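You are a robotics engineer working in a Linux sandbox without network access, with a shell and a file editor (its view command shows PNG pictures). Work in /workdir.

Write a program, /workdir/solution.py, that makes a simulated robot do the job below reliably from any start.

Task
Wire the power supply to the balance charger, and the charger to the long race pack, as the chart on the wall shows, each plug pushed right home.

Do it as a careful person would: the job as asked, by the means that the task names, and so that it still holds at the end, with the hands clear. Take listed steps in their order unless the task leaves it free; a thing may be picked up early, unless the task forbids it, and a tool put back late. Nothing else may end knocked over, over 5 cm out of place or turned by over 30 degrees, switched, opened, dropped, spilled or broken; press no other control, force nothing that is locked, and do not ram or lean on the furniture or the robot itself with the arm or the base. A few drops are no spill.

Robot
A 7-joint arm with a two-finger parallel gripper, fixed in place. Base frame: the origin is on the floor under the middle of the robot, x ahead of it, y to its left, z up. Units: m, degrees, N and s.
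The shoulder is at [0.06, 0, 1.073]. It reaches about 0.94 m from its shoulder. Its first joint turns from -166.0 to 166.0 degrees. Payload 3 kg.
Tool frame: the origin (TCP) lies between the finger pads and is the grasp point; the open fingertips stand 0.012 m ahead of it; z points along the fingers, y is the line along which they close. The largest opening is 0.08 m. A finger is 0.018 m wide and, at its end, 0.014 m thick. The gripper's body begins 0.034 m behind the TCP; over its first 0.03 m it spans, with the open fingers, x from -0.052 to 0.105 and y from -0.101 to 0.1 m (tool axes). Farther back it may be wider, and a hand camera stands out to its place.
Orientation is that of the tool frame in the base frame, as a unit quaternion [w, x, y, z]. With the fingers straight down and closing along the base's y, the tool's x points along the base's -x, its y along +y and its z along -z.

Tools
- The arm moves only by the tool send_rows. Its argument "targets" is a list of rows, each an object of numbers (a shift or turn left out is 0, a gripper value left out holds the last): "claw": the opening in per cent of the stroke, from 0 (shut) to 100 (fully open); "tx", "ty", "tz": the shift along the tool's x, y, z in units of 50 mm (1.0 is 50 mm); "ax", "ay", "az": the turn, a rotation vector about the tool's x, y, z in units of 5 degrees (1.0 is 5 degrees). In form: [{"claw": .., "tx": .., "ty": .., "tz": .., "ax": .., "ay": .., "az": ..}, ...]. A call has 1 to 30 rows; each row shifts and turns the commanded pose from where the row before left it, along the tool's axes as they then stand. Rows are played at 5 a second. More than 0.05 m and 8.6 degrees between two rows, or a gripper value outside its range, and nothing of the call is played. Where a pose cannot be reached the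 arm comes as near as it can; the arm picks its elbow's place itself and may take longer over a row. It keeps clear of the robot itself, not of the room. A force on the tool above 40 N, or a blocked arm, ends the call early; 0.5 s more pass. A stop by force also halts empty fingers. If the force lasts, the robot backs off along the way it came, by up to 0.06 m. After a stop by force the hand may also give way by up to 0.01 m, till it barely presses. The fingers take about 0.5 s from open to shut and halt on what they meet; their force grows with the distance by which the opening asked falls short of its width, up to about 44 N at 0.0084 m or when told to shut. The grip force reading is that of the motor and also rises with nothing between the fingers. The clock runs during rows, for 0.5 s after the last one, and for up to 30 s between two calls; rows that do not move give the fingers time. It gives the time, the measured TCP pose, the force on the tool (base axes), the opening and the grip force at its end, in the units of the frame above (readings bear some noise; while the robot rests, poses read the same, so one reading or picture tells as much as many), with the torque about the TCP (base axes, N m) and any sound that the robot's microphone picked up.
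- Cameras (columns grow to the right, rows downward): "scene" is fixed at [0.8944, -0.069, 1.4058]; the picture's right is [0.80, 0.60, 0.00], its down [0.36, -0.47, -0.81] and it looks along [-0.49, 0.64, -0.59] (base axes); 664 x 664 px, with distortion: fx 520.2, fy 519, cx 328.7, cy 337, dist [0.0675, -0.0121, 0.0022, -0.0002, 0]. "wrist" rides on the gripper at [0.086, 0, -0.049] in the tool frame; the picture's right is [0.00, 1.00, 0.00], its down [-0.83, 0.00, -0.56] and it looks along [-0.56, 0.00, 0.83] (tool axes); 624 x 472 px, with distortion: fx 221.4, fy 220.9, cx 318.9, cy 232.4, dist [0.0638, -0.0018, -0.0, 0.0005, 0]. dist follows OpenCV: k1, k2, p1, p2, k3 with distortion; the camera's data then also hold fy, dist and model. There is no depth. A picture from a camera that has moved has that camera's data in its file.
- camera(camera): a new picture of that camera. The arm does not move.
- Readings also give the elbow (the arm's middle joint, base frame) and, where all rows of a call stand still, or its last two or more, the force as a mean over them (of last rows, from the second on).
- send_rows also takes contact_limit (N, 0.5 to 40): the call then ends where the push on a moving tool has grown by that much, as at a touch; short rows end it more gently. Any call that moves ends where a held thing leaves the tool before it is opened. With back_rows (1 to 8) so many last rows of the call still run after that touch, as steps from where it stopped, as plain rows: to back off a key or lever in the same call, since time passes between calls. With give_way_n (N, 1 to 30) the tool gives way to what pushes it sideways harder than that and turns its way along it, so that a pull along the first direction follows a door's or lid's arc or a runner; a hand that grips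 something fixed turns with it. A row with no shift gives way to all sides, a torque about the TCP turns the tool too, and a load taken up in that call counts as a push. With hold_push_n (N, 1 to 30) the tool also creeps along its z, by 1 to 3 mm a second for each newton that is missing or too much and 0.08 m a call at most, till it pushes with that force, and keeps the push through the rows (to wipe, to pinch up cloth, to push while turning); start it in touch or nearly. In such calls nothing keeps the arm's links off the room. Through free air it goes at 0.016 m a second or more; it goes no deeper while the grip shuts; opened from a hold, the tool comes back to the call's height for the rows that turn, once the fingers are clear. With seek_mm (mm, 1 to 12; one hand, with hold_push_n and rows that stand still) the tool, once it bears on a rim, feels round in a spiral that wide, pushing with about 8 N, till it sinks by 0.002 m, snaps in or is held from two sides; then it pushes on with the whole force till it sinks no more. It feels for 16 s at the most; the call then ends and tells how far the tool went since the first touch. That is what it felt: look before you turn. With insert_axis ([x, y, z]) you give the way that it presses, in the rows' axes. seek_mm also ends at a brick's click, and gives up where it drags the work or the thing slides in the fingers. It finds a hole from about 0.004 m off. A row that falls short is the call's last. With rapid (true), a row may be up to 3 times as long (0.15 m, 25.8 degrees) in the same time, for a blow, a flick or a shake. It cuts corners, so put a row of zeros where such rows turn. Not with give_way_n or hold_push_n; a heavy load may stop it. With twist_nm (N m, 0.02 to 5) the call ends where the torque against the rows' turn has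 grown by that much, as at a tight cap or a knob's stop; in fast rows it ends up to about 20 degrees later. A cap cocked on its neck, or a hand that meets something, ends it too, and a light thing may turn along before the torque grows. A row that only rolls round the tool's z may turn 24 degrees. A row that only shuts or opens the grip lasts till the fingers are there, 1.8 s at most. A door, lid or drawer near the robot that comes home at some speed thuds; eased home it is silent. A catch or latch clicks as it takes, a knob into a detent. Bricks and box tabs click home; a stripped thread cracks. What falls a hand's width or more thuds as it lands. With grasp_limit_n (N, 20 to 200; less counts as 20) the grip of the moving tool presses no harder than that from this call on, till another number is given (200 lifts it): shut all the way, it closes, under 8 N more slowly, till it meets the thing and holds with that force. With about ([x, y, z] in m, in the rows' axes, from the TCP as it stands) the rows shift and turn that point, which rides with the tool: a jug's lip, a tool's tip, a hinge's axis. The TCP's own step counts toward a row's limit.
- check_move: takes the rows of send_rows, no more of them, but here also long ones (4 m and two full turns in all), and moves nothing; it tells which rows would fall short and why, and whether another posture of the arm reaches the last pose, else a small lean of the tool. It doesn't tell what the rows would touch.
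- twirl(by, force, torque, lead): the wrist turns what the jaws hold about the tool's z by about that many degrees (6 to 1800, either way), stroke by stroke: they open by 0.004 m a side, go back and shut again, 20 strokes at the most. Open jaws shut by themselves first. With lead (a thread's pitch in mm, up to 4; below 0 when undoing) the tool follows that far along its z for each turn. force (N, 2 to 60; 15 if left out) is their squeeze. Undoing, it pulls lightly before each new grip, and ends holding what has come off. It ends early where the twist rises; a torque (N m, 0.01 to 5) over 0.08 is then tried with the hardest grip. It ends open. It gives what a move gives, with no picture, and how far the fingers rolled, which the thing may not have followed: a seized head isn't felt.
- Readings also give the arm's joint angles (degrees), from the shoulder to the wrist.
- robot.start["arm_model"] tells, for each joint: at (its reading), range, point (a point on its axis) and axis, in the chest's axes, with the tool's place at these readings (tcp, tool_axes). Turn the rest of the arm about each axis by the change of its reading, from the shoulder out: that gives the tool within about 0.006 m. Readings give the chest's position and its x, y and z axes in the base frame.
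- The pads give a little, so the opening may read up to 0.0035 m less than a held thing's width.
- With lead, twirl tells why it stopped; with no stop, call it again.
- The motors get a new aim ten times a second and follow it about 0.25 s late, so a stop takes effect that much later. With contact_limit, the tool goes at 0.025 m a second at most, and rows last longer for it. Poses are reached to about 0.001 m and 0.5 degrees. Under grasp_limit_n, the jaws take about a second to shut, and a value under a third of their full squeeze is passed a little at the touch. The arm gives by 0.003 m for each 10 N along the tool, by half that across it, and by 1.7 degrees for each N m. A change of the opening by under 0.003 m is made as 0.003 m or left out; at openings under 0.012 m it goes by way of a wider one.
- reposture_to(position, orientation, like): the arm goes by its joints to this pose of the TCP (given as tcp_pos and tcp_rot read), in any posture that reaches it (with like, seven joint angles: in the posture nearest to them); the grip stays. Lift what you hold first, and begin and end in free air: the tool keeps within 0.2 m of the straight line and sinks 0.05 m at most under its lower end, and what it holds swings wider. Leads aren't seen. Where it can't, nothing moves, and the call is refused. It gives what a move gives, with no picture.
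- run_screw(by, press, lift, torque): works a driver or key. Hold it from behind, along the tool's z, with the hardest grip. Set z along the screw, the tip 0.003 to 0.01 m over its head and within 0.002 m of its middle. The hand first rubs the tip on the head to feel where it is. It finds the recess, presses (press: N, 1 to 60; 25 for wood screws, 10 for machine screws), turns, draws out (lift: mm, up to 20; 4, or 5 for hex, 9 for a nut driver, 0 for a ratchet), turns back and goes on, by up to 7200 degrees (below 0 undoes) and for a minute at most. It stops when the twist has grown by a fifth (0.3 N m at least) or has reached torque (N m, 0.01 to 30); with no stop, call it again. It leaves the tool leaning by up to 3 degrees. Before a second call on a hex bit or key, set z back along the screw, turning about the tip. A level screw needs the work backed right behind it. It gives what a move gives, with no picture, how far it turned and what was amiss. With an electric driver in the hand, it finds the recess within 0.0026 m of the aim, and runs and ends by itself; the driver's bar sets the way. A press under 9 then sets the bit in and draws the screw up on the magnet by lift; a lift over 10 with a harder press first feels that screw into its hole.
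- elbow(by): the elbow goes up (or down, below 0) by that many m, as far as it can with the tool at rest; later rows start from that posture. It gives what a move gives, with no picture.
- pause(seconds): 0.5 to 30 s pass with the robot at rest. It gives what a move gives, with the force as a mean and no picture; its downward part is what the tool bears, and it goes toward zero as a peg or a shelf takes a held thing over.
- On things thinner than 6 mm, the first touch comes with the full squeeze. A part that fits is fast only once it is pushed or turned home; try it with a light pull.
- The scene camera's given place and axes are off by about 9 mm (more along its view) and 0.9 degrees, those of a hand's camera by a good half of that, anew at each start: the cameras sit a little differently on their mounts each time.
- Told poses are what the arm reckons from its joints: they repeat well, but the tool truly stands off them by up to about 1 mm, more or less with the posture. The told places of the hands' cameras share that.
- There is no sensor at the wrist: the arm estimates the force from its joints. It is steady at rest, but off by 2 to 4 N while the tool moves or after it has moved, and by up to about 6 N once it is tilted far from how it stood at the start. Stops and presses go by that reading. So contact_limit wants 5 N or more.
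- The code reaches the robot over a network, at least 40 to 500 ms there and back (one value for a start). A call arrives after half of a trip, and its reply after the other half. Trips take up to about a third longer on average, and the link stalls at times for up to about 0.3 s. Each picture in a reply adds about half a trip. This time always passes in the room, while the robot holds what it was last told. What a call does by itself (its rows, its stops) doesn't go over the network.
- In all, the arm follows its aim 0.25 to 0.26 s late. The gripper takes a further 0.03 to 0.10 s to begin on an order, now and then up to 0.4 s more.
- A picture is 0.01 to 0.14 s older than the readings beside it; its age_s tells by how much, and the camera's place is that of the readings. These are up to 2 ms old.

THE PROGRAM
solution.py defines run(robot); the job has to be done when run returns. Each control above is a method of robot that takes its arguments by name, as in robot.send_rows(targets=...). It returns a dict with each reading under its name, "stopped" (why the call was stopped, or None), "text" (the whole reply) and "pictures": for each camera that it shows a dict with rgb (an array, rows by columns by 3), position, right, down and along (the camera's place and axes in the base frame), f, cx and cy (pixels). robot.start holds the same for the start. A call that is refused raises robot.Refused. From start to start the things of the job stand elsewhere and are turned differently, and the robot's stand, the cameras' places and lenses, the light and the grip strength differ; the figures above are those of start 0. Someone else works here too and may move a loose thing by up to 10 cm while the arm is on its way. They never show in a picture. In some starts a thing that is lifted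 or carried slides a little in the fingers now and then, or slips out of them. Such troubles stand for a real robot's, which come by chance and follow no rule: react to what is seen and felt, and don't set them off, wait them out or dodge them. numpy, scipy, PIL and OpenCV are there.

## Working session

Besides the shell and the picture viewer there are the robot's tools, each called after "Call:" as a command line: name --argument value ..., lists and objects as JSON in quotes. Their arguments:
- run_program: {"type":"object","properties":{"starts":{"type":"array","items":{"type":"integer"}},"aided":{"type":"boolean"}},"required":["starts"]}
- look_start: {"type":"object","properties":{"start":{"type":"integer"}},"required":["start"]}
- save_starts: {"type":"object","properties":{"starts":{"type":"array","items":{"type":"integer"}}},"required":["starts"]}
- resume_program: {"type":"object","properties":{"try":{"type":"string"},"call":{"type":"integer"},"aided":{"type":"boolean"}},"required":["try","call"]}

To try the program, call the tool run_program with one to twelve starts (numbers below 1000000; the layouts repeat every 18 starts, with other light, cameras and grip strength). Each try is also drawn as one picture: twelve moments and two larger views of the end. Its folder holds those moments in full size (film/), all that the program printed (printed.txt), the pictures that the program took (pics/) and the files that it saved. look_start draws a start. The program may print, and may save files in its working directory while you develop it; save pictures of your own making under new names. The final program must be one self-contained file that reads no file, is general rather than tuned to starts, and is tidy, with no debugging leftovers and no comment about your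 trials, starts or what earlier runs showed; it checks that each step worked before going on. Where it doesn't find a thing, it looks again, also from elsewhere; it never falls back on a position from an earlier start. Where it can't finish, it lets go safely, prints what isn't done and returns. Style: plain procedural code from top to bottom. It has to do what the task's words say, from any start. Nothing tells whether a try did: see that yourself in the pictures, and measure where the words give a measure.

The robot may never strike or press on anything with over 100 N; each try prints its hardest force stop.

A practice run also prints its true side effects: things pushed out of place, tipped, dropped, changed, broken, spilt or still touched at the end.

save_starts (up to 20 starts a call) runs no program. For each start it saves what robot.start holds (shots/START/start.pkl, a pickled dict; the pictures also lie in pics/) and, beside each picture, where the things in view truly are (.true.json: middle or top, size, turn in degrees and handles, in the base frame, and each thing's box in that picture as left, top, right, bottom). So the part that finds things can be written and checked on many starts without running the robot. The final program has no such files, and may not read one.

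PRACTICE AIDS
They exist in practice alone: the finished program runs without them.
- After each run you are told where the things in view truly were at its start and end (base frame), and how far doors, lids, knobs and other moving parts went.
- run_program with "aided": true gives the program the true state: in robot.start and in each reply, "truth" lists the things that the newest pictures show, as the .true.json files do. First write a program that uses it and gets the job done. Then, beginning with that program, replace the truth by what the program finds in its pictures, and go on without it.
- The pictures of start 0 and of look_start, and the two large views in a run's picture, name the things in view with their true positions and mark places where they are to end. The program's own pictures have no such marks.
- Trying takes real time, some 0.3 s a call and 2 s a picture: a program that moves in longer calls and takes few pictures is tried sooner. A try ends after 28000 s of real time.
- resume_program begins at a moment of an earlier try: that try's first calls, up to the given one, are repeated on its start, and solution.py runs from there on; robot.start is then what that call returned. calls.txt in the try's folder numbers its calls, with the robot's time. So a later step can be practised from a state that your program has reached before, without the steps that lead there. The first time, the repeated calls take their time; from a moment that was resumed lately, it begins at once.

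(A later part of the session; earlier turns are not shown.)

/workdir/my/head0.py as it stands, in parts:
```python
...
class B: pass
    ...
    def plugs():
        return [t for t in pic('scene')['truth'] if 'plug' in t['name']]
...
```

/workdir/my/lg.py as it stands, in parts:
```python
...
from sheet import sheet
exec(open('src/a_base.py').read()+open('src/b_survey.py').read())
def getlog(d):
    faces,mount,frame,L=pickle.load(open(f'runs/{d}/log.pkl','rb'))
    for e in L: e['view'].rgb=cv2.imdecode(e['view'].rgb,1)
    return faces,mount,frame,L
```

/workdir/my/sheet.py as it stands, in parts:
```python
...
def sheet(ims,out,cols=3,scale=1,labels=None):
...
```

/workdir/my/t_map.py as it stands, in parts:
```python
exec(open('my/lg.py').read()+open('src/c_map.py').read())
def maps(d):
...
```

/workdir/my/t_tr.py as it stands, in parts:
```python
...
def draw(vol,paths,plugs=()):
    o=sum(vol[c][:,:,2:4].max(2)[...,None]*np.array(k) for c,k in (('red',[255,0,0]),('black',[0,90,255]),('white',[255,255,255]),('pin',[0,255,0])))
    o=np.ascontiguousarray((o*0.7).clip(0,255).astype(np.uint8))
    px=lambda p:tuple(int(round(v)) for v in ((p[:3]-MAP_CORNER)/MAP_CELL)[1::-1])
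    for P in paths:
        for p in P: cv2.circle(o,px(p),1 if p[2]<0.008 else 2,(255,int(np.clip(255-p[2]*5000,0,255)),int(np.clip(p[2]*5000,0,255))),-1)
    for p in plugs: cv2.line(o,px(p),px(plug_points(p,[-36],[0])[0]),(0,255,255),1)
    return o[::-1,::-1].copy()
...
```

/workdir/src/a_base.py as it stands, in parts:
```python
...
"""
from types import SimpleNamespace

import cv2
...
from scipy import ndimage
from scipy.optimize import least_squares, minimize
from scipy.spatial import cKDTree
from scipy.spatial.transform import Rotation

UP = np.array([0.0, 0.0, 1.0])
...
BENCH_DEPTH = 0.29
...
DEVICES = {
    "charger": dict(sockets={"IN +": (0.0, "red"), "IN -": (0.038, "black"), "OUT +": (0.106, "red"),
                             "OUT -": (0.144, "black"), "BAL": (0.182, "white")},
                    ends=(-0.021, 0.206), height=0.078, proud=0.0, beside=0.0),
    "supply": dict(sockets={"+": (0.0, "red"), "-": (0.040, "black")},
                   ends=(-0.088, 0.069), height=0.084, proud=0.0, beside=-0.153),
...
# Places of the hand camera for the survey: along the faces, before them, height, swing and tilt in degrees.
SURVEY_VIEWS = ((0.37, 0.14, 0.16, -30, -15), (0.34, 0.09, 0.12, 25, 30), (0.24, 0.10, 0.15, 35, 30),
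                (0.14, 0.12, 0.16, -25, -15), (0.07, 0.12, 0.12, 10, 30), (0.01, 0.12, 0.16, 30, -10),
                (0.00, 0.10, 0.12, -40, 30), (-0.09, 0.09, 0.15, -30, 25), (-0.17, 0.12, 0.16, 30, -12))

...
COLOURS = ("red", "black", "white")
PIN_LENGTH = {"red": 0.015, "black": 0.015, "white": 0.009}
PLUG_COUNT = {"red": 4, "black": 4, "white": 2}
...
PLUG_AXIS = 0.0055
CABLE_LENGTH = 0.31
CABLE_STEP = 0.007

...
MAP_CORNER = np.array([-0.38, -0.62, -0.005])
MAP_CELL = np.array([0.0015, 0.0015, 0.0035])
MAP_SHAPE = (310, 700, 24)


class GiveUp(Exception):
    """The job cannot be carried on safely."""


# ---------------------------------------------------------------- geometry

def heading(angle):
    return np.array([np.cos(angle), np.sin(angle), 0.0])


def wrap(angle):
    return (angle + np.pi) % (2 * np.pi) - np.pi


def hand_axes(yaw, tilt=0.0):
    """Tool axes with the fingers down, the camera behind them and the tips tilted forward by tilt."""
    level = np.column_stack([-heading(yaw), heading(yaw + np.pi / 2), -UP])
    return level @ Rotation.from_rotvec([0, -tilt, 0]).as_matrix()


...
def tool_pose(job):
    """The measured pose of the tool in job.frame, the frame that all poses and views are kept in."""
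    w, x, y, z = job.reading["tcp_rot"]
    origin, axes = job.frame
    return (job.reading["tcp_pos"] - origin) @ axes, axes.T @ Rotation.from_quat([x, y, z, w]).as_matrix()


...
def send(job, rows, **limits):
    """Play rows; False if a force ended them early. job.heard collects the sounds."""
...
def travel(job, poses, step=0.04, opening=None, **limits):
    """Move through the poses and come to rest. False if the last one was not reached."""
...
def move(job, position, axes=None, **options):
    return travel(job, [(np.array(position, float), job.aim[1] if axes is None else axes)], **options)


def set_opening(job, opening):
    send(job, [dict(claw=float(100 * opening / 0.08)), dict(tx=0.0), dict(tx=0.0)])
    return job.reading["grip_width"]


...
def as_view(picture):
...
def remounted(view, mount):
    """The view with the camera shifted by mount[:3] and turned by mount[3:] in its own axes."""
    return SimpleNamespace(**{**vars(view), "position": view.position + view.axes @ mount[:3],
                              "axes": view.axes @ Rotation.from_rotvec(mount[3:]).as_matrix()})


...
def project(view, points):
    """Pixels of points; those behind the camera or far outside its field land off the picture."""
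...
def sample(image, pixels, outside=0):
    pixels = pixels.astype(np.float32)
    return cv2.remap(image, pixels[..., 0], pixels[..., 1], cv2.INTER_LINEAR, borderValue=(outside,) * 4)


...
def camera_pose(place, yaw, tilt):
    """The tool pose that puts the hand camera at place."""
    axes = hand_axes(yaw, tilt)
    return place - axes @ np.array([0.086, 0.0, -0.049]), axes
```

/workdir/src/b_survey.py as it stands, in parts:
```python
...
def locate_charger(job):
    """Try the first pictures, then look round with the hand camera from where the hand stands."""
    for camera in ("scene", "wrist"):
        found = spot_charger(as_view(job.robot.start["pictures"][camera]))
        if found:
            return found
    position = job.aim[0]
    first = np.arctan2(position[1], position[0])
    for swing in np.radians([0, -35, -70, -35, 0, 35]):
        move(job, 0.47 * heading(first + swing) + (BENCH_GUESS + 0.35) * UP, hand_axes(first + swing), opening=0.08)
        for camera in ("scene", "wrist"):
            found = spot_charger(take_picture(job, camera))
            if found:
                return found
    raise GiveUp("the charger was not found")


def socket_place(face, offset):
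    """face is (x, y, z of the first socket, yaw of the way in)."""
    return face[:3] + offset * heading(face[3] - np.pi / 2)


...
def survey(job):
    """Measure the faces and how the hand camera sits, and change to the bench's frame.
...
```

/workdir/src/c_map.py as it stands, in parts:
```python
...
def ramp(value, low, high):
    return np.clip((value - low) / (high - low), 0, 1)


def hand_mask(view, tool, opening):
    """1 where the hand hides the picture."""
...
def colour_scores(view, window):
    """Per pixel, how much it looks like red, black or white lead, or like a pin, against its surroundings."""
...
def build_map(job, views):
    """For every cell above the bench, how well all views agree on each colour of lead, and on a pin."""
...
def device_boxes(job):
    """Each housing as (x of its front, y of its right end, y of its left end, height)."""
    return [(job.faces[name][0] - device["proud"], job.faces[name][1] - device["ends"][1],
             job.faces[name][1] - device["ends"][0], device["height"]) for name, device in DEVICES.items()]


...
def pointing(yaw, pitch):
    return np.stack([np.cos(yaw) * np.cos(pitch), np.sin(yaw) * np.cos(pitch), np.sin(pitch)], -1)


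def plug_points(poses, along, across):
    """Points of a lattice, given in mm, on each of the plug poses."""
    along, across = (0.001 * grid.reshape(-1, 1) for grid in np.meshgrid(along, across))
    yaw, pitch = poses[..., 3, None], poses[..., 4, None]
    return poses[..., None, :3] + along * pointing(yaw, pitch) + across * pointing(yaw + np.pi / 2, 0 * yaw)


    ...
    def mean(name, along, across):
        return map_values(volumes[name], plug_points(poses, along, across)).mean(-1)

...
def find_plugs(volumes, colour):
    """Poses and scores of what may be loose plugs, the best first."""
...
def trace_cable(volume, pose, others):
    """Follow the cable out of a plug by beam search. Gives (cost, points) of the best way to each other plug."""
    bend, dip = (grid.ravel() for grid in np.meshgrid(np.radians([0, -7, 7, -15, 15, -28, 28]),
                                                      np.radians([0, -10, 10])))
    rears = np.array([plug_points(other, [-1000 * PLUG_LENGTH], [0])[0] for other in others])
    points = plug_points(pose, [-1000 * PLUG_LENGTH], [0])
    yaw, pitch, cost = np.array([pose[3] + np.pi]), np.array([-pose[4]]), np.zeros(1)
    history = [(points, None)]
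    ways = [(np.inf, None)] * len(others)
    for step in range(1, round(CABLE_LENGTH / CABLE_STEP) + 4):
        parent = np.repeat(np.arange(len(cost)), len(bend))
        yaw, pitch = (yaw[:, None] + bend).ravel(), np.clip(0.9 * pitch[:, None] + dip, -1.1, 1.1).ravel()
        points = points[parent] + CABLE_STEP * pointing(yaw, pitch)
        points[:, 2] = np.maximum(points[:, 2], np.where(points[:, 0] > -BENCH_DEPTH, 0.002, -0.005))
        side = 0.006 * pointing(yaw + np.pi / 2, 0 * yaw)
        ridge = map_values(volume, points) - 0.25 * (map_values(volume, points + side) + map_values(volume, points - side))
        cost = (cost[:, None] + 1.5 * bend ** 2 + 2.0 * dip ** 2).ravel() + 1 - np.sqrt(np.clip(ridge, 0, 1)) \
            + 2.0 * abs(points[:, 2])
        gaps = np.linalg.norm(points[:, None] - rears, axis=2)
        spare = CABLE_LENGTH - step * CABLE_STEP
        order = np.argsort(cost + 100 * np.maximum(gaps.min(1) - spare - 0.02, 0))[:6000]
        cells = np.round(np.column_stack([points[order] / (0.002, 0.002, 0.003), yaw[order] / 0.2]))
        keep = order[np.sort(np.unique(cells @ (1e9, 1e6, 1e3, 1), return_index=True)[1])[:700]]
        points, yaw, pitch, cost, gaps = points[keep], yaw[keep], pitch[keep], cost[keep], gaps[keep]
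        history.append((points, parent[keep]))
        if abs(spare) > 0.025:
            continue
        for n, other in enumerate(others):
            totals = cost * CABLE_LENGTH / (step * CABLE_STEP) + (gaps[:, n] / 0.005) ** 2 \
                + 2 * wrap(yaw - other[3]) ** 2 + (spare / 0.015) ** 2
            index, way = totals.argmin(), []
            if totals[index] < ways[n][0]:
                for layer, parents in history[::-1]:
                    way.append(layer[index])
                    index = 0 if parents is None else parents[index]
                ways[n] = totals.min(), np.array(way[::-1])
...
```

View /workdir/my/z.png

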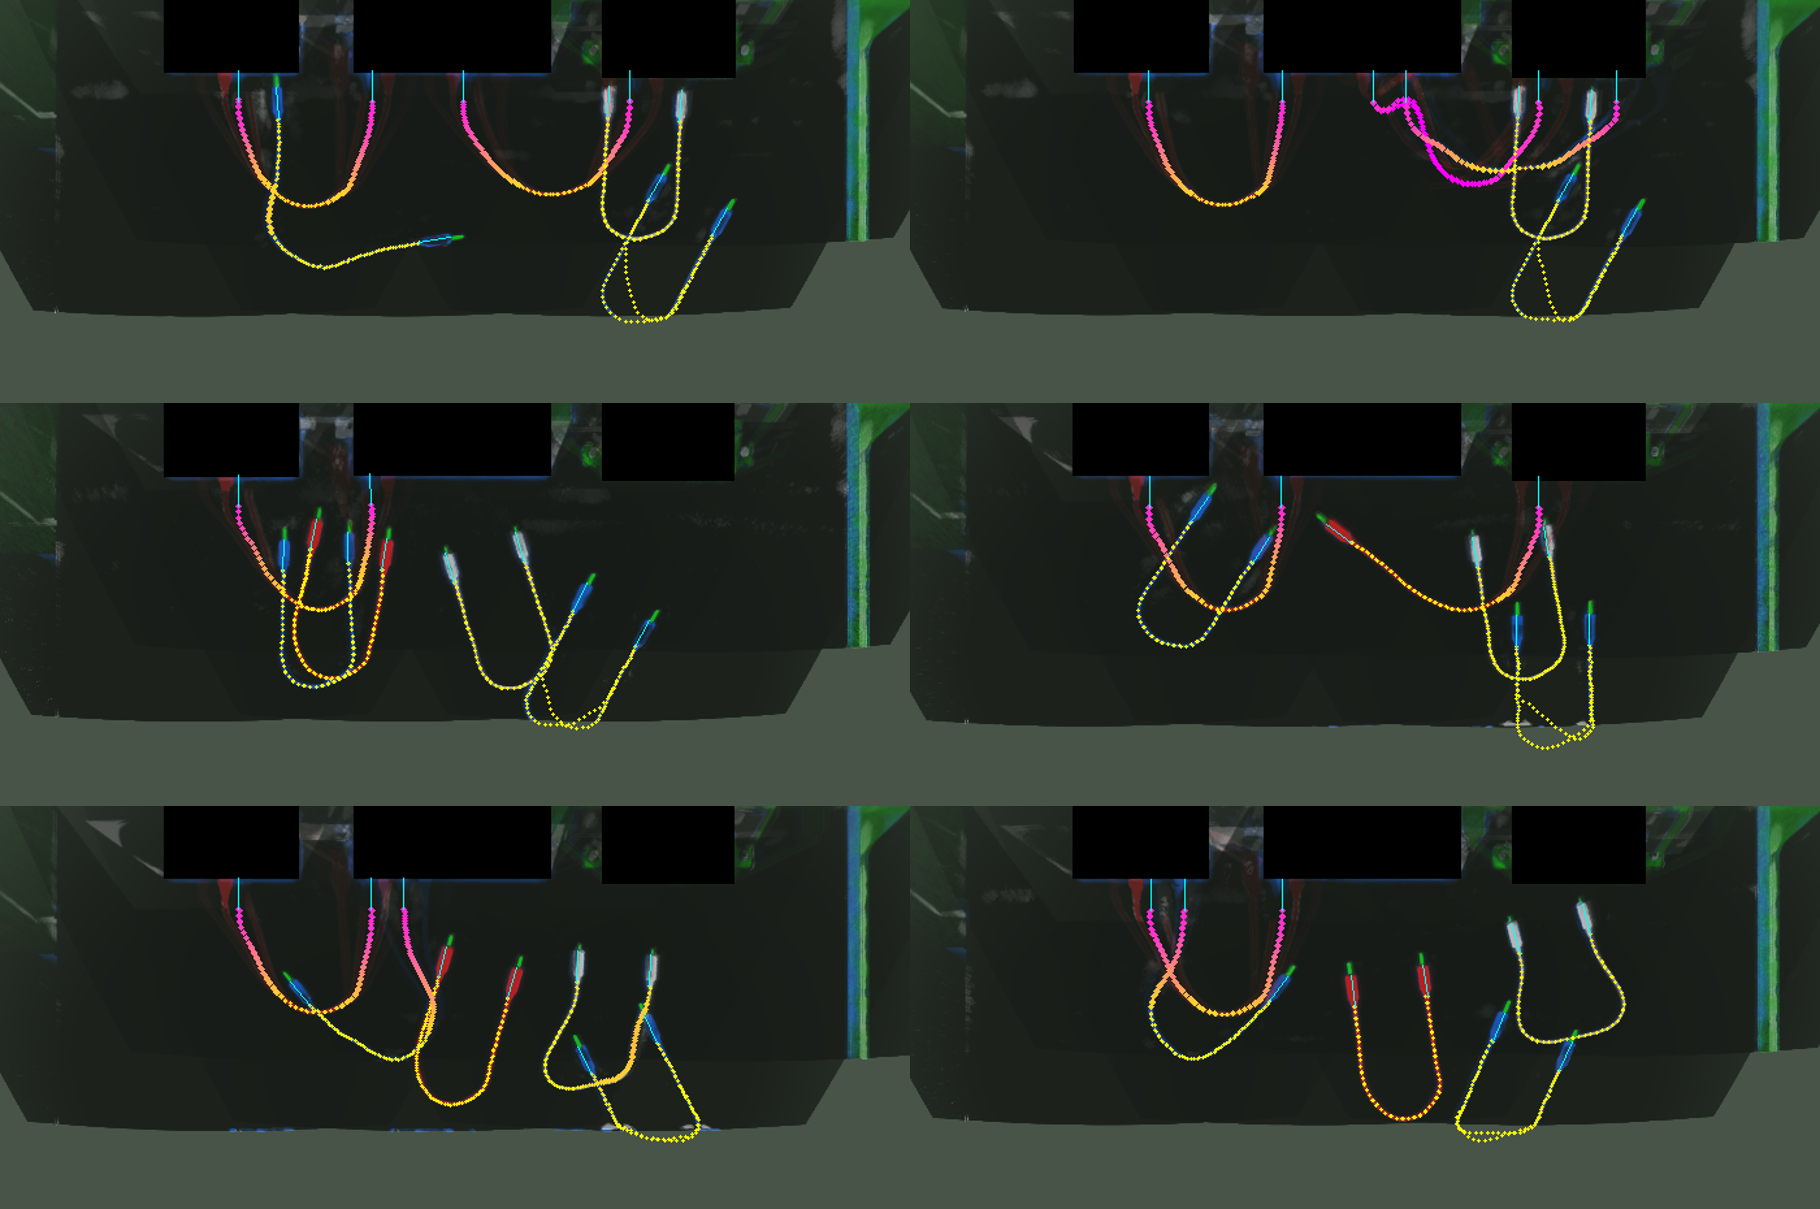

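```bash
cd /workdir; python3 - <<'E'
s=open('src/a_base.py').read()
s=s.replace("CABLE_LENGTH = 0.31\n","CABLE_LENGTHS = (0.31, 0.45)\n")
s=s.replace('''(0.37, 0.14, 0.16, -30, -15), (0.34, 0.09, 0.12, 25, 30), (0.24, 0.10, 0.15, 35, 30),
                (0.14, 0.12, 0.16, -25, -15), (0.07, 0.12, 0.12, 10, 30), (0.01, 0.12, 0.16, 30, -10),
                (0.00, 0.10, 0.12, -40, 30), (-0.09, 0.09, 0.15, -30, 25), (-0.17, 0.12, 0.16, 30, -12))''',
'''(0.37, 0.14, 0.17, -30, -15), (0.40, 0.10, 0.17, 80, 0), (0.34, 0.09, 0.13, 25, 30),
                (0.21, 0.10, 0.17, 85, 0), (0.14, 0.12, 0.17, -25, -15), (0.07, 0.12, 0.12, 10, 30),
                (0.02, 0.10, 0.17, -80, 0), (-0.09, 0.09, 0.15, -30, 25), (-0.19, 0.10, 0.17, -75, 0),
                (-0.15, 0.12, 0.17, 30, -12))''')
s=s.replace('''MAP_SHAPE = (310, 700, 24)
''','''MAP_SHAPE = (310, 700, 24)
MAP_VIEWS = ((-0.13, 0.20), (-0.25, 0.21), (-0.25, 0.06), (-0.13, 0.00), (-0.25, -0.10), (-0.13, -0.17),
             (-0.25, -0.27), (-0.13, -0.36), (-0.25, -0.43))

# The wiring of the chart, in two stages: the sockets that each lead joins, the left one first.
STAGES = (((("supply", "+"), ("charger", "IN +")), (("supply", "-"), ("charger", "IN -"))),
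          ((("charger", "OUT +"), ("pack", "+")), (("charger", "BAL"), ("pack", "BAL")),
           (("charger", "OUT -"), ("pack", "-"))))

# Handling: the tilt of the fingers, heights of the tool point, and where on the bench the hand may work.
TILT = np.radians(8)
GRIP_HEIGHT = 0.0145
CARRY_HEIGHT = 0.074
CLEAR_HEIGHT = 0.115
WORK_AREA = np.array([(-0.26, -0.50), (-0.04, 0.31)])
BENCH_RIGHT_END = -0.575
''')
s=s.replace("from types import SimpleNamespace\n","from itertools import combinations\nfrom types import SimpleNamespace\n").replace("least_squares, minimize","least_squares").replace("from scipy.spatial import cKDTree\n","")
s=s.replace('''def hand_axes(yaw, tilt=0.0):''','''def hand_axes(yaw, tilt=TILT):''')
open('src/a_base.py','w').write(s)
s=open('src/b_survey.py').read()
s=s.replace("hand_axes(first + swing), opening","hand_axes(first + swing, 0), opening")
open('src/b_survey.py','w').write(s)

s=open('src/c_map.py').read()
s=s.replace('''    for step in range(1, round(CABLE_LENGTH / CABLE_STEP) + 4):''','''    shortest, longest = CABLE_LENGTHS
    for step in range(1, round(longest / CABLE_STEP) + 1):''')
s=s.replace('''        spare = CABLE_LENGTH - step * CABLE_STEP
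        order = np.argsort(cost + 100 * np.maximum(gaps.min(1) - spare - 0.02, 0))[:6000]''','''        length = step * CABLE_STEP
        order = np.argsort(cost + 100 * np.maximum(gaps.min(1) + length - longest, 0))[:6000]''')
s=s.replace('''        if abs(spare) > 0.025:
            continue
''','''        if length < shortest:
            continue
''')
s=s.replace('''            totals = cost * CABLE_LENGTH / (step * CABLE_STEP) + (gaps[:, n] / 0.005) ** 2 \\
                + 2 * wrap(yaw - other[3]) ** 2 + (spare / 0.015) ** 2
''','''            totals = cost + (gaps[:, n] / 0.005) ** 2 + 2 * wrap(yaw - other[3]) ** 2
''')
s+='''

def socket_colour(socket):
    return DEVICES[socket[0]]["sockets"][socket[1]][1]


def seated_pose(job, socket):
    """The pose of a plug that is home in this socket."""
    return np.append(socket_place(job.faces[socket[0]], DEVICES[socket[0]]["sockets"][socket[1]][0]), (0, 0))


def find_leads(job, volumes, colour):
    """The likeliest pairing of plugs, loose or seated, into the leads of one colour."""
    ends = [SimpleNamespace(pose=seated_pose(job, socket), socket=socket, score=0.6)
            for socket in sorted(job.seated) if socket_colour(socket) == colour]
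    loose = [SimpleNamespace(pose=pose, socket=None, score=score) for pose, score in find_plugs(volumes, colour)
             if score > 0.25 and all(np.linalg.norm(plug_points(pose, [-15], [0]) - plug_points(end.pose, [-15], [0]))
                                     > 0.018 for end in ends)]
    ends += loose[:PLUG_COUNT[colour] - len(ends) + 2]
    if len(ends) < 2:
        return []
    ways = [trace_cable(volumes[colour], end.pose, [other.pose for other in ends if other is not end]) for end in ends]
    leads = []
    for i, j in combinations(range(len(ends)), 2):
        (there, forth), (back, reverse) = ways[i][j - 1], ways[j][i]
        cost = min(there, back) + 25 * (max(0.55 - ends[i].score, 0) + max(0.55 - ends[j].score, 0))
        if cost < 40:
            leads.append(SimpleNamespace(colour=colour, ends=[ends[i], ends[j]], cost=cost,
                                         cable=forth if there < back else reverse[::-1]))
    for count in range(PLUG_COUNT[colour] // 2, 0, -1):
        sets = [chosen for chosen in combinations(leads, count)
                if len({id(end) for lead in chosen for end in lead.ends}) == 2 * count]
        if sets:
            return list(min(sets, key=lambda chosen: sum(lead.cost for lead in chosen)))
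    return []


def hand_view(job):
    view = remounted(take_picture(job), job.mount)
    view.hidden = hand_mask(view, tool_pose(job), job.reading["grip_width"])
    return view


def map_leads(job):
    """Look over the bench and find all five leads; look again from other places if one is missing."""
    for shift in ((0, 0, 0.22), (-0.02, -0.05, 0.20), (0.03, 0.04, 0.25), (0, 0, 0.18)):
        places = [np.append(place, 0) + shift for place in MAP_VIEWS]
        views = []
        for place in places if job.aim[0][1] > -0.1 else places[::-1]:
            move(job, *camera_pose(place, 0, np.radians(-15)), opening=0.012)
            views.append(hand_view(job))
        volumes = build_map(job, views)
        leads = [lead for colour in COLOURS for lead in find_leads(job, volumes, colour)]
        if 2 * len(leads) == sum(PLUG_COUNT.values()):
            job.seated = {end.socket for lead in leads for end in lead.ends if end.socket}
            return leads
    raise GiveUp("not all leads were found")
'''
open('src/c_map.py','w').write(s)
E
cat > src/d_plan.py <<'E'


# ---------------------------------------------------------------- planning

def lead_line(lead, index):
    """The lead as points from the nose of this plug to the nose of the other."""
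    first, last = (plug_points(end.pose, -np.arange(0, 35, 7), [0]) for end in lead.ends)
    line = np.vstack([first, lead.cable, last[::-1]])
    return line[::-1] if index else line


def soft_obstacles(leads, own, index, skip):
    """Spheres (x, y, z, radius) along all leads, but for the points of the own line that skip names."""
    spheres = []
    for lead in leads:
        line = lead_line(lead, index)
        radius = np.full(len(line), 0.002)
        radius[:5] = radius[-5:] = 0.006
        line = np.column_stack([line, radius])
        line = np.stack([line[:-1], (line[:-1] + line[1:]) / 2], 1)
        spheres.append((np.delete(line, skip, 0) if lead is own else line).reshape(-1, 4))
        spheres += [np.column_stack([plug_points(end.pose, [5, 1000 * PIN_LENGTH[lead.colour]], [0]), [0.002] * 2])
                    for n, end in enumerate(lead.ends) if not end.socket and (lead is not own or n != index)]
    return np.vstack(spheres)


def rectangle_gap(along, across, back, front, half_width):
    """Distance from a rectangle in the plan; negative inside it."""
    along, across = np.maximum(back - along, along - front), abs(across) - half_width
    return np.hypot(np.maximum(along, 0), np.maximum(across, 0)) + np.minimum(np.maximum(along, across), 0)


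def soft_room(spheres, places, yaws, openings, ahead=0.0):
    """Room between leads and what comes down on them: the fingers, the camera and a strip ahead."""
    dx, dy, dz = np.moveaxis(spheres[:, :3] - places[:, None], -1, 0)
    cos, sin = np.cos(yaws)[:, None], np.sin(yaws)[:, None]
    along, across = dx * cos + dy * sin, dy * cos - dx * sin
    raised = ramp(dz, -0.005, 0.02)
    gaps = rectangle_gap(along, across, -0.008 - 0.007 * raised, 0.011, openings[:, None] / 2 + 0.014)
    gaps = np.minimum(gaps, rectangle_gap(along, across, 0, ahead, 0.002))
    gaps = np.minimum(gaps, np.maximum(rectangle_gap(along, across, -0.115, -0.03, 0.022), 0.034 - dz))
    return np.maximum(gaps - spheres[:, 3], -0.013 - dz - spheres[:, 3]).min(1)


def rigid_room(job, places, yaws):
    """Room between the hand and the housings, the seated plugs and what stands beside the bench."""
    boxes = [(front, 0.2, right, left, height) for front, right, left, height in device_boxes(job)]
    boxes.append((-0.4, 0.2, -1.0, BENCH_RIGHT_END, 0.11))
    for socket in job.seated:
        x, y, z = seated_pose(job, socket)[:3]
        boxes.append((x - 0.032, x, y - 0.007, y + 0.007, z + PLUG_AXIS))
    hand = np.array([(x, y, -0.034) for x in np.linspace(-0.034, 0.034, 5) for y in np.linspace(-0.104, 0.104, 13)]
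                    + [(x, y, -0.03) for x in (0.06, 0.085, 0.106) for y in (-0.02, 0, 0.02)]
                    + [(x, side * y, z) for x in (-0.01, 0.01) for side in (-1, 1)
                       for y, z in ((0.01, 0.012), (0.025, 0.012), (0.036, -0.022))]) @ hand_axes(0).T
    cos, sin = np.cos(yaws)[:, None], np.sin(yaws)[:, None]
    x, y = places[:, :1] + hand[:, 0] * cos - hand[:, 1] * sin, places[:, 1:2] + hand[:, 0] * sin + hand[:, 1] * cos
    z = places[:, 2:] + hand[:, 2]
    return np.min([np.maximum(rectangle_gap(x, y - (right + left) / 2, near, far, (left - right) / 2), z - top).min(1)
                   for near, far, right, left, top in boxes], axis=0)


def wrist_reaches(job, places, yaws):
    """Whether the last joint can give these yaws, turning the short way from the sockets' direction."""
    away = places + job.frame[0] @ job.frame[1]
    turn = wrap(yaws) - np.arctan2(away[:, 1], away[:, 0])
    return (turn > np.radians(-105)) & (abs(wrap(yaws)) < np.radians(150))


def grip_options(job, spheres, colour, poses, depths=(0.018,), skews=(0, -15, 15, -30, 30)):
    """Grips on plugs that would do for pushing them in, as arrays by plug and option.

    The fingers may come down askew: they turn the plug as they shut. room is below 0 where a grip won't do.
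    """
    depth, skew = (grid.ravel() for grid in np.meshgrid(depths, np.radians(skews)))
    places = (poses[:, None, :3] - depth[:, None] * pointing(poses[:, 3:4], poses[:, 4:5])).reshape(-1, 3)
    places[:, 2] = GRIP_HEIGHT + np.where(places[:, 2] > PLUG_AXIS + 0.003, places[:, 2] - PLUG_AXIS, 0)
    yaws = (poses[:, 3:4] + skew).ravel()
    openings = np.tile(0.006 + 0.012 / np.cos(skew) + 0.018 * abs(np.tan(skew)), len(poses))
    room = np.minimum(soft_room(spheres, places, yaws, openings, 0.018 + PIN_LENGTH[colour]) - 0.0015,
                      rigid_room(job, places, yaws) - 0.003)
    room = np.where(wrist_reaches(job, places, yaws), room, -0.05).reshape(len(poses), -1)
    merit = np.minimum(room, 0.008) - 0.006 * abs(skew) - 0.3 * abs(depth - 0.018)
    return SimpleNamespace(places=places, yaws=yaws, openings=openings, depths=depth, room=room, merit=merit)


def plan_grip(job, leads, lead, index):
    """The best grip on this plug, or None if it lies too close to other things or is badly tilted."""
    pose = lead.ends[index].pose
    options = grip_options(job, soft_obstacles(leads, lead, index, slice(0, 9)), lead.colour, pose[None],
                           (0.016, 0.018, 0.021, 0.024), range(-30, 31, 5))
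    best = np.where(options.room[0] > 0, options.merit[0], -1).argmax()
    if options.room[0, best] <= 0 or abs(pose[4]) > np.radians(12):
        return None
    return SimpleNamespace(place=options.places[best], yaw=wrap(options.yaws[best]), opening=options.openings[best],
                           depth=options.depths[best], room=options.room[0, best])


def trail(chain, shifts):
    """Where a chain of points ends up on the bench when its first is dragged by each of the shifts."""
    lengths = np.linalg.norm(np.diff(chain[:, :2], axis=0), axis=1)
    points = np.repeat(chain[None, :, :2], len(shifts), 0)
    for _ in range(16):
        points[:, 0] += shifts / 16
        for k, length in enumerate(lengths):
            link = points[:, k + 1] - points[:, k]
            points[:, k + 1] = points[:, k] + link * np.minimum(1, length / (np.hypot(*link.T)[:, None] + 1e-9))
    return points


def plan_pinch(job, leads, lead, index, at):
    """The best way to pinch the lead at this point of its line."""
    line = lead_line(lead, index)
    tangent = line[at - 1] - line[at + 1]
    skew = np.radians(np.tile([0, -15, 15, -30, 30], 2))
    yaws = wrap(np.arctan2(tangent[1], tangent[0]) + skew + np.repeat([0, np.pi], 5))
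    places = np.tile(np.append(line[at, :2], max(GRIP_HEIGHT - 0.0015, line[at, 2] + 0.005)), (len(yaws), 1))
    openings = (0.018 if at < 7 else 0.012) + 0.018 * abs(np.tan(skew))
    spheres = soft_obstacles(leads, lead, index, slice(0 if at < 7 else at - 4, at + 4))
    room = np.minimum(soft_room(spheres, places, yaws, openings) - 0.0015, rigid_room(job, places, yaws) - 0.003)
    room = np.where(wrist_reaches(job, places, yaws), room, -0.05)
    best = (np.minimum(room, 0.008) - 0.006 * abs(skew) - 0.001 * abs(yaws)).argmax()
    return SimpleNamespace(place=places[best], yaw=yaws[best], opening=openings[best], room=room[best])


def plan_drag(job, leads, lead, index):
    """Where to pinch a lead and where to drag it, so that this plug comes to lie free; or None."""
    line = lead_line(lead, index)
    others = soft_obstacles(leads, lead, index, slice(None))
    best, most = None, -np.inf
    for at in range(2, 32):
        pinch = plan_pinch(job, leads, lead, index, at)
        if pinch.room <= 0 or pinch.place[0] < WORK_AREA[0, 0] - 0.01 or at in (4, 5, 6):
            continue
        back = line[at + 1] - line[at - 1]
        swing, reach = (grid.ravel() for grid in np.meshgrid(np.radians(np.arange(-100, 101, 20)),
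                                                             np.arange(0.03, 0.16, 0.02)))
        shifts = reach[:, None] * pointing(np.arctan2(back[1], back[0]) + swing, 0 * swing)
        goals = pinch.place + shifts
        near = trail(np.vstack([line[at:4:-1], line[4 if at > 4 else at], line[0]]), shifts[:, :2])
        far = trail(line[at::2], shifts[:, :2])
        nose = near[:, -1] - near[:, -2]
        poses = np.column_stack([near[:, -1], PLUG_AXIS + 0 * reach, np.arctan2(nose[:, 1], nose[:, 0]), 0 * reach])
        rest = soft_obstacles([lead], lead, index, slice(0, at + 14))
        merit = grip_options(job, np.vstack([others, rest]), lead.colour, poses).merit.max(1)
        steps = (pinch.place + np.linspace(0.2, 1, 5)[:, None, None] * shifts).reshape(-1, 3)
        yaws = np.full(len(steps), pinch.yaw)
        soft = soft_room(others, steps + 0.008 * UP, yaws, 0 * yaws + 0.008).reshape(5, -1).min(0)
        rigid = rigid_room(job, steps, yaws).reshape(5, -1).min(0)
        pulled = np.linalg.norm(far[:, -1] - line[at::2][-1, :2], axis=1)
        fine = (rigid > 0.003) & (goals[:, :2] > WORK_AREA[0]).all(1) & (goals[:, :2] < WORK_AREA[1]).all(1) \
            & (pulled < (0.001 if lead.ends[1 - index].socket else 0.08))
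        merit += 0.5 * min(pinch.room, 0.005) + 0.7 * np.minimum(soft, 0) - 0.02 * reach - 0.0002 * at \
            - 0.002 * abs(swing) - 0.002 * abs(poses[:, 3]) - 0.05 * pulled + job.random.normal(0, 0.0005, len(reach))
        choice = np.where(fine, merit, -1).argmax()
        if fine[choice] and merit[choice] > most:
            best, most = SimpleNamespace(**vars(pinch), goal=goals[choice], merit=merit[choice]), merit[choice]
    return best


def open_moves(job, leads, link):
    """(lead, plug, socket) for each plug that could go in next on this link; none if it is made."""
    colour = socket_colour(link[0])
    for lead in leads:
        sockets = [end.socket for end in lead.ends]
        if set(sockets) == set(link):
            return []
        for index in (0, 1):
            if sockets[1 - index] in link:
                if sockets[index]:
                    raise GiveUp(f"a {colour} lead joins the wrong sockets")
                return [(lead, index, link[sockets[1 - index] == link[0]])]
    free = [lead for lead in leads if lead.colour == colour and not any(end.socket for end in lead.ends)]
    if not free:
        raise GiveUp(f"no {colour} lead is left")
    lead = max(free, key=lambda lead: lead.cable[:, 1].mean())
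    steps = np.diff(lead_line(lead, 0), axis=0)
    left = int(wrap(np.diff(np.arctan2(steps[:, 1], steps[:, 0]))[np.r_[0:3, 6:len(steps) - 7]]).sum() < 0)
    return [(lead, left, link[0]), (lead, 1 - left, link[1])]


def hindrance(job, leads, link, lead, index, socket):
    """How much the loop of this link, begun with this plug, would lie in the way of the loose plugs."""
    left, right = (seated_pose(job, each)[:2] for each in link)
    angle = np.linspace(0, np.pi, 40)
    depth = 0.16 - 0.4 * (left[1] - right[1] - 0.15)
    loop = np.column_stack([-0.04 - (depth - 0.04) * np.sin(angle), right[1] + (left[1] - right[1]) * (1 + np.cos(angle)) / 2])
    grips = [plug_points(end.pose, [-18], [0])[0, :2] for other in leads for end in other.ends
             if other is not lead and not end.socket]
    partner = lead.ends[1 - index].pose
    offside = (partner[1] - seated_pose(job, socket)[1]) * (1 if socket == link[1] else -1)
    return sum(ramp(np.linalg.norm(loop - grip, axis=1).min(), 0.04, 0.025) for grip in grips) \
        + 1.5 * ramp(offside, 0.09, 0.03) + ramp(partner[0], -0.12, -0.04) * ramp(offside, 0.1, 0.25)


def next_moves(job, leads):
    """The moves that are due, the best first: a begun lead is finished before another is begun."""
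    for stage in STAGES:
        moves = [(link, *move) for link in stage for move in open_moves(job, leads, link)]
        begun = [move for move in moves if move[1].ends[1 - move[2]].socket]
        if moves:
            return [move[1:] for move in begun or sorted(moves, key=lambda move: hindrance(job, leads, *move))]
    return []
E
cat > src/e_act.py <<'E'


# ---------------------------------------------------------------- handling

def lies_as_mapped(job, leads, own, index):
    """Whether the leads under the hand, and above all this plug, still lie where the map has them."""
    view = hand_view(job)
    scores = colour_scores(view, 101)
    visible = np.float32(1 - view.hidden)
    for lead in leads:
        score = scores[..., COLOURS.index(lead.colour)]
        line = lead_line(lead, 0)
        checks = [(line[(line[:, 0] < -0.045) & (line[:, 0] > -BENCH_DEPTH)], 13)]
        if lead is own:
            checks.append((plug_points(lead.ends[index].pose, np.linspace(-22, -3, 6), [-4, 4]), 3))
        for points, slack in checks:
            pixels = project(view, points)[None]
            seen = (sample(visible, pixels)[0] > 0.99) & (np.linalg.norm(points - view.position, axis=1) < 0.22)
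            hits = sample(ndimage.maximum_filter(score, slack), pixels)[0][seen]
            if len(hits) >= 8 and np.mean(hits > 0.25) < 0.4:
                return False
    return True


def rise(job):
    """Lift the empty hand clear; if a cable holds it, go down again, open wider and shake the cable off."""
    place, axes = job.aim
    for sidestep in (0, 0.012, -0.012, 0):
        if move(job, np.append(job.aim[0][:2], CLEAR_HEIGHT), contact_limit=7) or job.aim[0][2] > CLEAR_HEIGHT - 0.005:
            return
        move(job, place + 0.015 * UP + sidestep * axes[:, 1], contact_limit=10, opening=0.03)
    raise GiveUp("a cable holds the hand")


def take(job, leads, lead, index, grip):
    """Come down on a lead and shut the fingers on it. False if it isn't there or something is in the way."""
    axes = hand_axes(grip.yaw)
    above = np.append(grip.place[:2], CLEAR_HEIGHT)
    if not move(job, above, axes, opening=grip.opening) or not lies_as_mapped(job, leads, lead, index):
        return False
    move(job, grip.place + 0.02 * UP, contact_limit=8) and move(job, grip.place, step=0.0025, contact_limit=6)
    if tool_pose(job)[0][2] > grip.place[2] + 0.0022:
        rise(job)
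        return False
    set_opening(job, 0)
    return True


def let_go(job, opening):
    set_opening(job, opening)
    rise(job)


def holds_plug(job):
    return 0.0085 < job.reading["grip_width"] < 0.0128


def lay_down(job, grip):
    """Put what the fingers hold back where it was taken."""
    if job.reading["grip_width"] > 0.0005:
        axes = hand_axes(grip.yaw)
        travel(job, [(np.append(job.aim[0][:2], CARRY_HEIGHT), job.aim[1]),
                     (np.append(grip.place[:2], CARRY_HEIGHT), axes), (grip.place + 0.003 * UP, axes)], contact_limit=10)
    let_go(job, 0.018)


def push_home(job):
    """Feel for the hole and push until the plug snaps in."""
    job.heard = ""
    send(job, [dict(tx=0.0)] * 3, hold_push_n=28, seek_mm=5, insert_axis=[float(v) for v in job.aim[1][0]])
    job.aim = tool_pose(job)
    return "snap" in job.heard


def plug_in(job, leads, lead, index, socket, grip):
    """Take a plug, carry it over the other leads and push it into its socket."""
    if not take(job, leads, lead, index, grip):
        return False
    if not holds_plug(job):
        let_go(job, grip.opening)
        return False
    over_axis = tool_pose(job)[0][2] - (grip.place[2] - GRIP_HEIGHT + PLUG_AXIS)
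    ready = seated_pose(job, socket)[:3] + (-grip.depth - PIN_LENGTH[lead.colour] - 0.006, 0, over_axis)
    axes = hand_axes(0)
    x, y = grip.place[:2]
    way = [((x, y, CARRY_HEIGHT), job.aim[1]), ((min(x, -0.06), y, CARRY_HEIGHT), job.aim[1]),
           ((-0.06, ready[1], CARRY_HEIGHT), axes), (ready - (0.006, 0, 0), axes), (ready, axes)]
    if travel(job, [(np.array(place), axes) for place, axes in way], contact_limit=10) and holds_plug(job):
        move(job, 2 * ready - tool_pose(job)[0])
        if push_home(job):
            job.seated.add(socket)
            let_go(job, 0.018)
            return True
        move(job, ready - (0.015, 0, 0), axes, step=0.004, contact_limit=15)
    lay_down(job, grip)
    return False


def drag_free(job, leads, lead, index, drag):
    """Pinch a lead and draw it over the bench."""
    if not take(job, leads, lead, index, drag):
        return False
    axes = job.aim[1]
    done = job.reading["grip_width"] > 0.0004 and travel(
        job, [(drag.place + 0.008 * UP, axes), (drag.goal + 0.008 * UP, axes), (drag.goal + 0.003 * UP, axes)],
        contact_limit=8)
    let_go(job, max(0.012, job.reading["grip_width"] + 0.007))
    return done


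def advance(job, leads, moves):
    """Make the first move whose plug can be gripped, or else drag a plug into the open."""
    for lead, index, socket in moves:
        grip = plan_grip(job, leads, lead, index)
        if grip:
            return plug_in(job, leads, lead, index, socket, grip)
    drags = [(plan_drag(job, leads, lead, index), lead, index) for lead, index, _ in moves]
    drags = [entry for entry in drags if entry[0]]
    if not drags:
        raise GiveUp("a plug lies where the hand cannot get at it")
    drag, lead, index = max(drags, key=lambda entry: entry[0].merit)
    return drag_free(job, leads, lead, index, drag)


def run(robot):
    job = SimpleNamespace(robot=robot, reading=robot.start, heard="", frame=(np.zeros(3), np.eye(3)),
                          mount=np.zeros(6), faces={}, seated=set(), random=np.random.default_rng(0))
    job.aim = tool_pose(job)
    try:
        survey(job)
        for _ in range(30):
            leads = map_leads(job)
            moves = next_moves(job, leads)
            if not moves:
                print("All five leads are plugged in as the chart shows.")
                return
            advance(job, leads, moves)
        raise GiveUp("too many attempts failed")
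    except (GiveUp, robot.Refused) as problem:
        print(f"Not finished: {problem}.")
E
cat > src/x_dev.py <<'E'


# ---- development logging
import pickle, time, traceback
_LOG = []
_F = []
def _p(*a):
    if not _F: _F.append(open('dev.txt', 'w'))
    print(*a, file=_F[0], flush=True)
def _mm(v): return ','.join('%.0f' % x for x in np.array(v) * [1000, 1000, 1000, 57.3, 57.3][:len(v)])
def _st(job):
    r = job.reading
    return 't%d p%s w%.1f %s %s' % (r['time_s'], _mm(tool_pose(job)[0]), 1000 * r['grip_width'], (r['stopped'] or '')[:70], job.heard)
def _wrap(name, after):
    f = globals()[name]
    def g(*a, **k):
        r = f(*a, **k)
        after(r, *a, **k)
        return r
    globals()[name] = g
_STEP = [0, 'survey']
def take_picture(job, camera='wrist'):
    rep = job.robot.camera(camera=camera); view = as_view(rep['pictures'][camera])
    o, A = job.frame; view.position, view.axes = (view.position - o) @ A, A.T @ view.axes
    T = []
    for t in rep.get('truth') or []:
        if 'plug' in t['name']:
            T.append((t['name'].split()[0], (np.array(t['centre']) - o) @ A, wrap(np.radians(t['yaw'] + 90) - np.arctan2(A[1, 0], A[0, 0])), t['tilt']))
    v = remounted(view, job.mount)
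    _LOG.append(dict(tag='%d%s' % tuple(_STEP), view=SimpleNamespace(**{**vars(v), 'rgb': cv2.imencode('.png', v.rgb)[1]}), truth=T, tool=tool_pose(job), w=job.reading['grip_width'], seated=set(job.seated)))
    job.truth = T
    return view
_map = map_leads
_JOB = []
def map_leads(job):
    _JOB[:] = [job]; _STEP[:] = _STEP[0] + 1, 'map'; t0 = time.time(); s0 = set(job.seated)
    leads = _map(job); _STEP[1] = 'act'
    _LOG[-1]['leads'] = leads
    _p('MAP', _STEP[0], 't%d' % job.reading['time_s'], 'real%.0f' % (time.time() - t0), ' '.join('%s%.0f/%d' % (l.colour[0], l.cost, len(l.cable)) for l in leads), 'minscore %.2f' % min(e.score for l in leads for e in l.ends), 'seated', len(job.seated), 'LOST %s' % (s0 - job.seated) if s0 - job.seated else '')
    return leads
_wrap('survey', lambda r, job: _p('survey', job.frame[0].round(4), round(np.degrees(np.arctan2(job.frame[1][1, 0], job.frame[1][0, 0])), 2), _mm(job.mount[:3]), [_mm(f) for f in job.faces.values()]))
_wrap('find_leads', lambda r, job, v, c: len(r) * 2 < PLUG_COUNT[c] and _p('  MISSING', c, len(r)))
_wrap('plan_grip', lambda r, job, leads, lead, i: _p('  grip', lead.colour, _mm(lead.ends[i].pose), 'none' if r is None else 'skew%.0f d%.0f room%.1f' % (np.degrees(wrap(r.yaw - lead.ends[i].pose[3])), r.depth * 1000, r.room * 1000)))
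_wrap('drag_free', lambda r, job, leads, lead, i, d: _p('  DRAG', r, lead.colour, _mm(lead.ends[i].pose), 'at', _mm(np.r_[d.place, d.yaw]), 'to', _mm(d.goal), 'room%.1f merit%.1f' % (d.room * 1000, d.merit * 1000)))
_wrap('lies_as_mapped', lambda r, *a: r or _p('  MOVED'))
_wrap('take', lambda r, job, leads, lead, i, g: _p('  take', r, 'dz%.1f' % (1000 * (tool_pose(job)[0][2] - g.place[2])), _st(job)))
_wrap('send', lambda r, job, rows, **k: (not r and 'seek_mm' not in k or 'pop' in job.reading['text'] or 'thud' in job.reading['text']) and _p('    stop', _st(job)))
_push = push_home
def push_home(job):
    _STEP[1] = 'pre'; take_picture(job); _STEP[1] = 'act'; p = tool_pose(job)[0]; w = job.reading['grip_width']
    r = _push(job); q = tool_pose(job)[0]
    e = ''
    if job.truth:
        t = min(job.truth, key=lambda t: np.linalg.norm(t[1] - p)); n = t[1] + pointing(t[2], np.radians(90 - t[3])) * 0.0225
        e = 'tip %s tilt%d' % (((n - [0, p[1], 0.042]) * 1000).round(1), t[3])
    _p('  push', r, 'w%.1f' % (w * 1000), 'went', ((q - p) * 1000).round(1), 'x%.0f' % (q[0] * 1000), e, '' if r else _st(job)); job.heard = ''
    return r
_wrap('plug_in', lambda r, job, leads, lead, i, s, g: _p('  PLUG', r, s))
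_run = run
def run(robot):
    try:
        _run(robot)
    except Exception:
        _p(traceback.format_exc()); raise
    finally:
        if _JOB:
            job = _JOB[0]; _p('END seated', len(job.seated))
            pickle.dump((job.faces, job.mount, job.frame, _LOG), open('log.pkl', 'wb'))
E
cat > my/mk.sh <<'E'
cd /workdir; cat src/a_base.py src/b_survey.py src/c_map.py src/d_plan.py src/e_act.py > my/clean.py
if [ "$1" = dev ]; then cat my/clean.py src/x_dev.py > solution.py; else cp my/clean.py solution.py; fi
python3 -c "import solution"
E
sh my/mk.sh dev
cat > my/t_plan.py <<'E'
exec(open('my/t_tr.py').read().split("if __name__=='__main__':\n  ims")[0]+open('src/d_plan.py').read())
ALL=[s for st in STAGES for l in st for s in l]
def dplan(im,g,goal=None,col=(0,255,0)):
    im=im[::-1,::-1].copy(); px=lambda p:tuple(int(round(v)) for v in ((p[:3]-MAP_CORNER)/MAP_CELL)[1::-1])
    a,b=heading(g.yaw),heading(g.yaw+np.pi/2); h=g.opening/2+.014
    cv2.polylines(im,[np.array([px(g.place+i*0.009*a+j*h*b) for i,j in((1,1),(1,-1),(-1,-1),(-1,1))])],True,col)
    if goal is not None: cv2.arrowedLine(im,px(g.place),px(goal),col)
    return im[::-1,::-1].copy()
if __name__=='__main__':
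  ims=[]
  for d,tg in (('0','6'),('11','2'),('13','4'),('15','6'),('5','4'),('7','5')):
    for tag,job,V,T in maps('006_start'+d):
        if tag!=tg+'map': continue
        job.frame=getlog('006_start'+d)[2]; job.random=np.random.default_rng(0)
        job.seated={s for s in ALL if any(np.linalg.norm(seated_pose(job,s)[:3]-t[1][:3])<0.006 for t in T)}
        t0=time.time(); vol=build_map(job,V); leads=[l for c in COLOURS for l in find_leads(job,vol,c)]; t1=time.time()
        im=draw(vol,[l.cable for l in leads],[e.pose for l in leads for e in l.ends]); out=[]
        for lead,i,s in next_moves(job,leads):
            g=plan_grip(job,leads,lead,i)
            if g: im=dplan(im,g); out.append('%s grip %.1f'%(s,g.room*1000))
            else:
                g=plan_drag(job,leads,lead,i); out.append('%s drag %s'%(s,g and round(g.merit*1000,1)))
                if g: im=dplan(im,g,g.goal,(255,255,255))
        print(d,tag,' '.join('%s%.0f/%d'%(l.colour[0],l.cost,len(l.cable)) for l in leads),out,'%.0f+%.0f'%(t1-t0,time.time()-t1)); ims.append(im)
  sheet(ims,'my/z.png',2,1.3)
E
python3 my/t_plan.py
```

```text
0 6map r9/47 r8/47 b8/47 b18/57 w12/47 ["('supply', '-') grip 0.0", "('charger', 'IN -') grip 33.9"] 20+0
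11 2map r9/47 r6/47 b7/48 b8/47 w10/47 ["('supply', '-') grip 2.4", "('charger', 'IN -') drag 5.6"] 19+2
13 4map r8/47 r6/47 b10/47 b17/55 w12/49 ["('charger', 'IN -') drag -11.3"] 18+1
15 6map r8/47 r6/47 b7/47 b30/63 w11/47 ["('supply', '-') drag 3.6", "('charger', 'IN -') drag 5.3"] 19+3
5 4map r9/47 r6/47 b10/47 b35/65 w10/47 ["('supply', '-') drag 5.4"] 17+1
7 5map r9/47 r6/47 b9/47 b20/46 w9/48 ["('charger', 'IN -') drag 4.8"] 17+1
```

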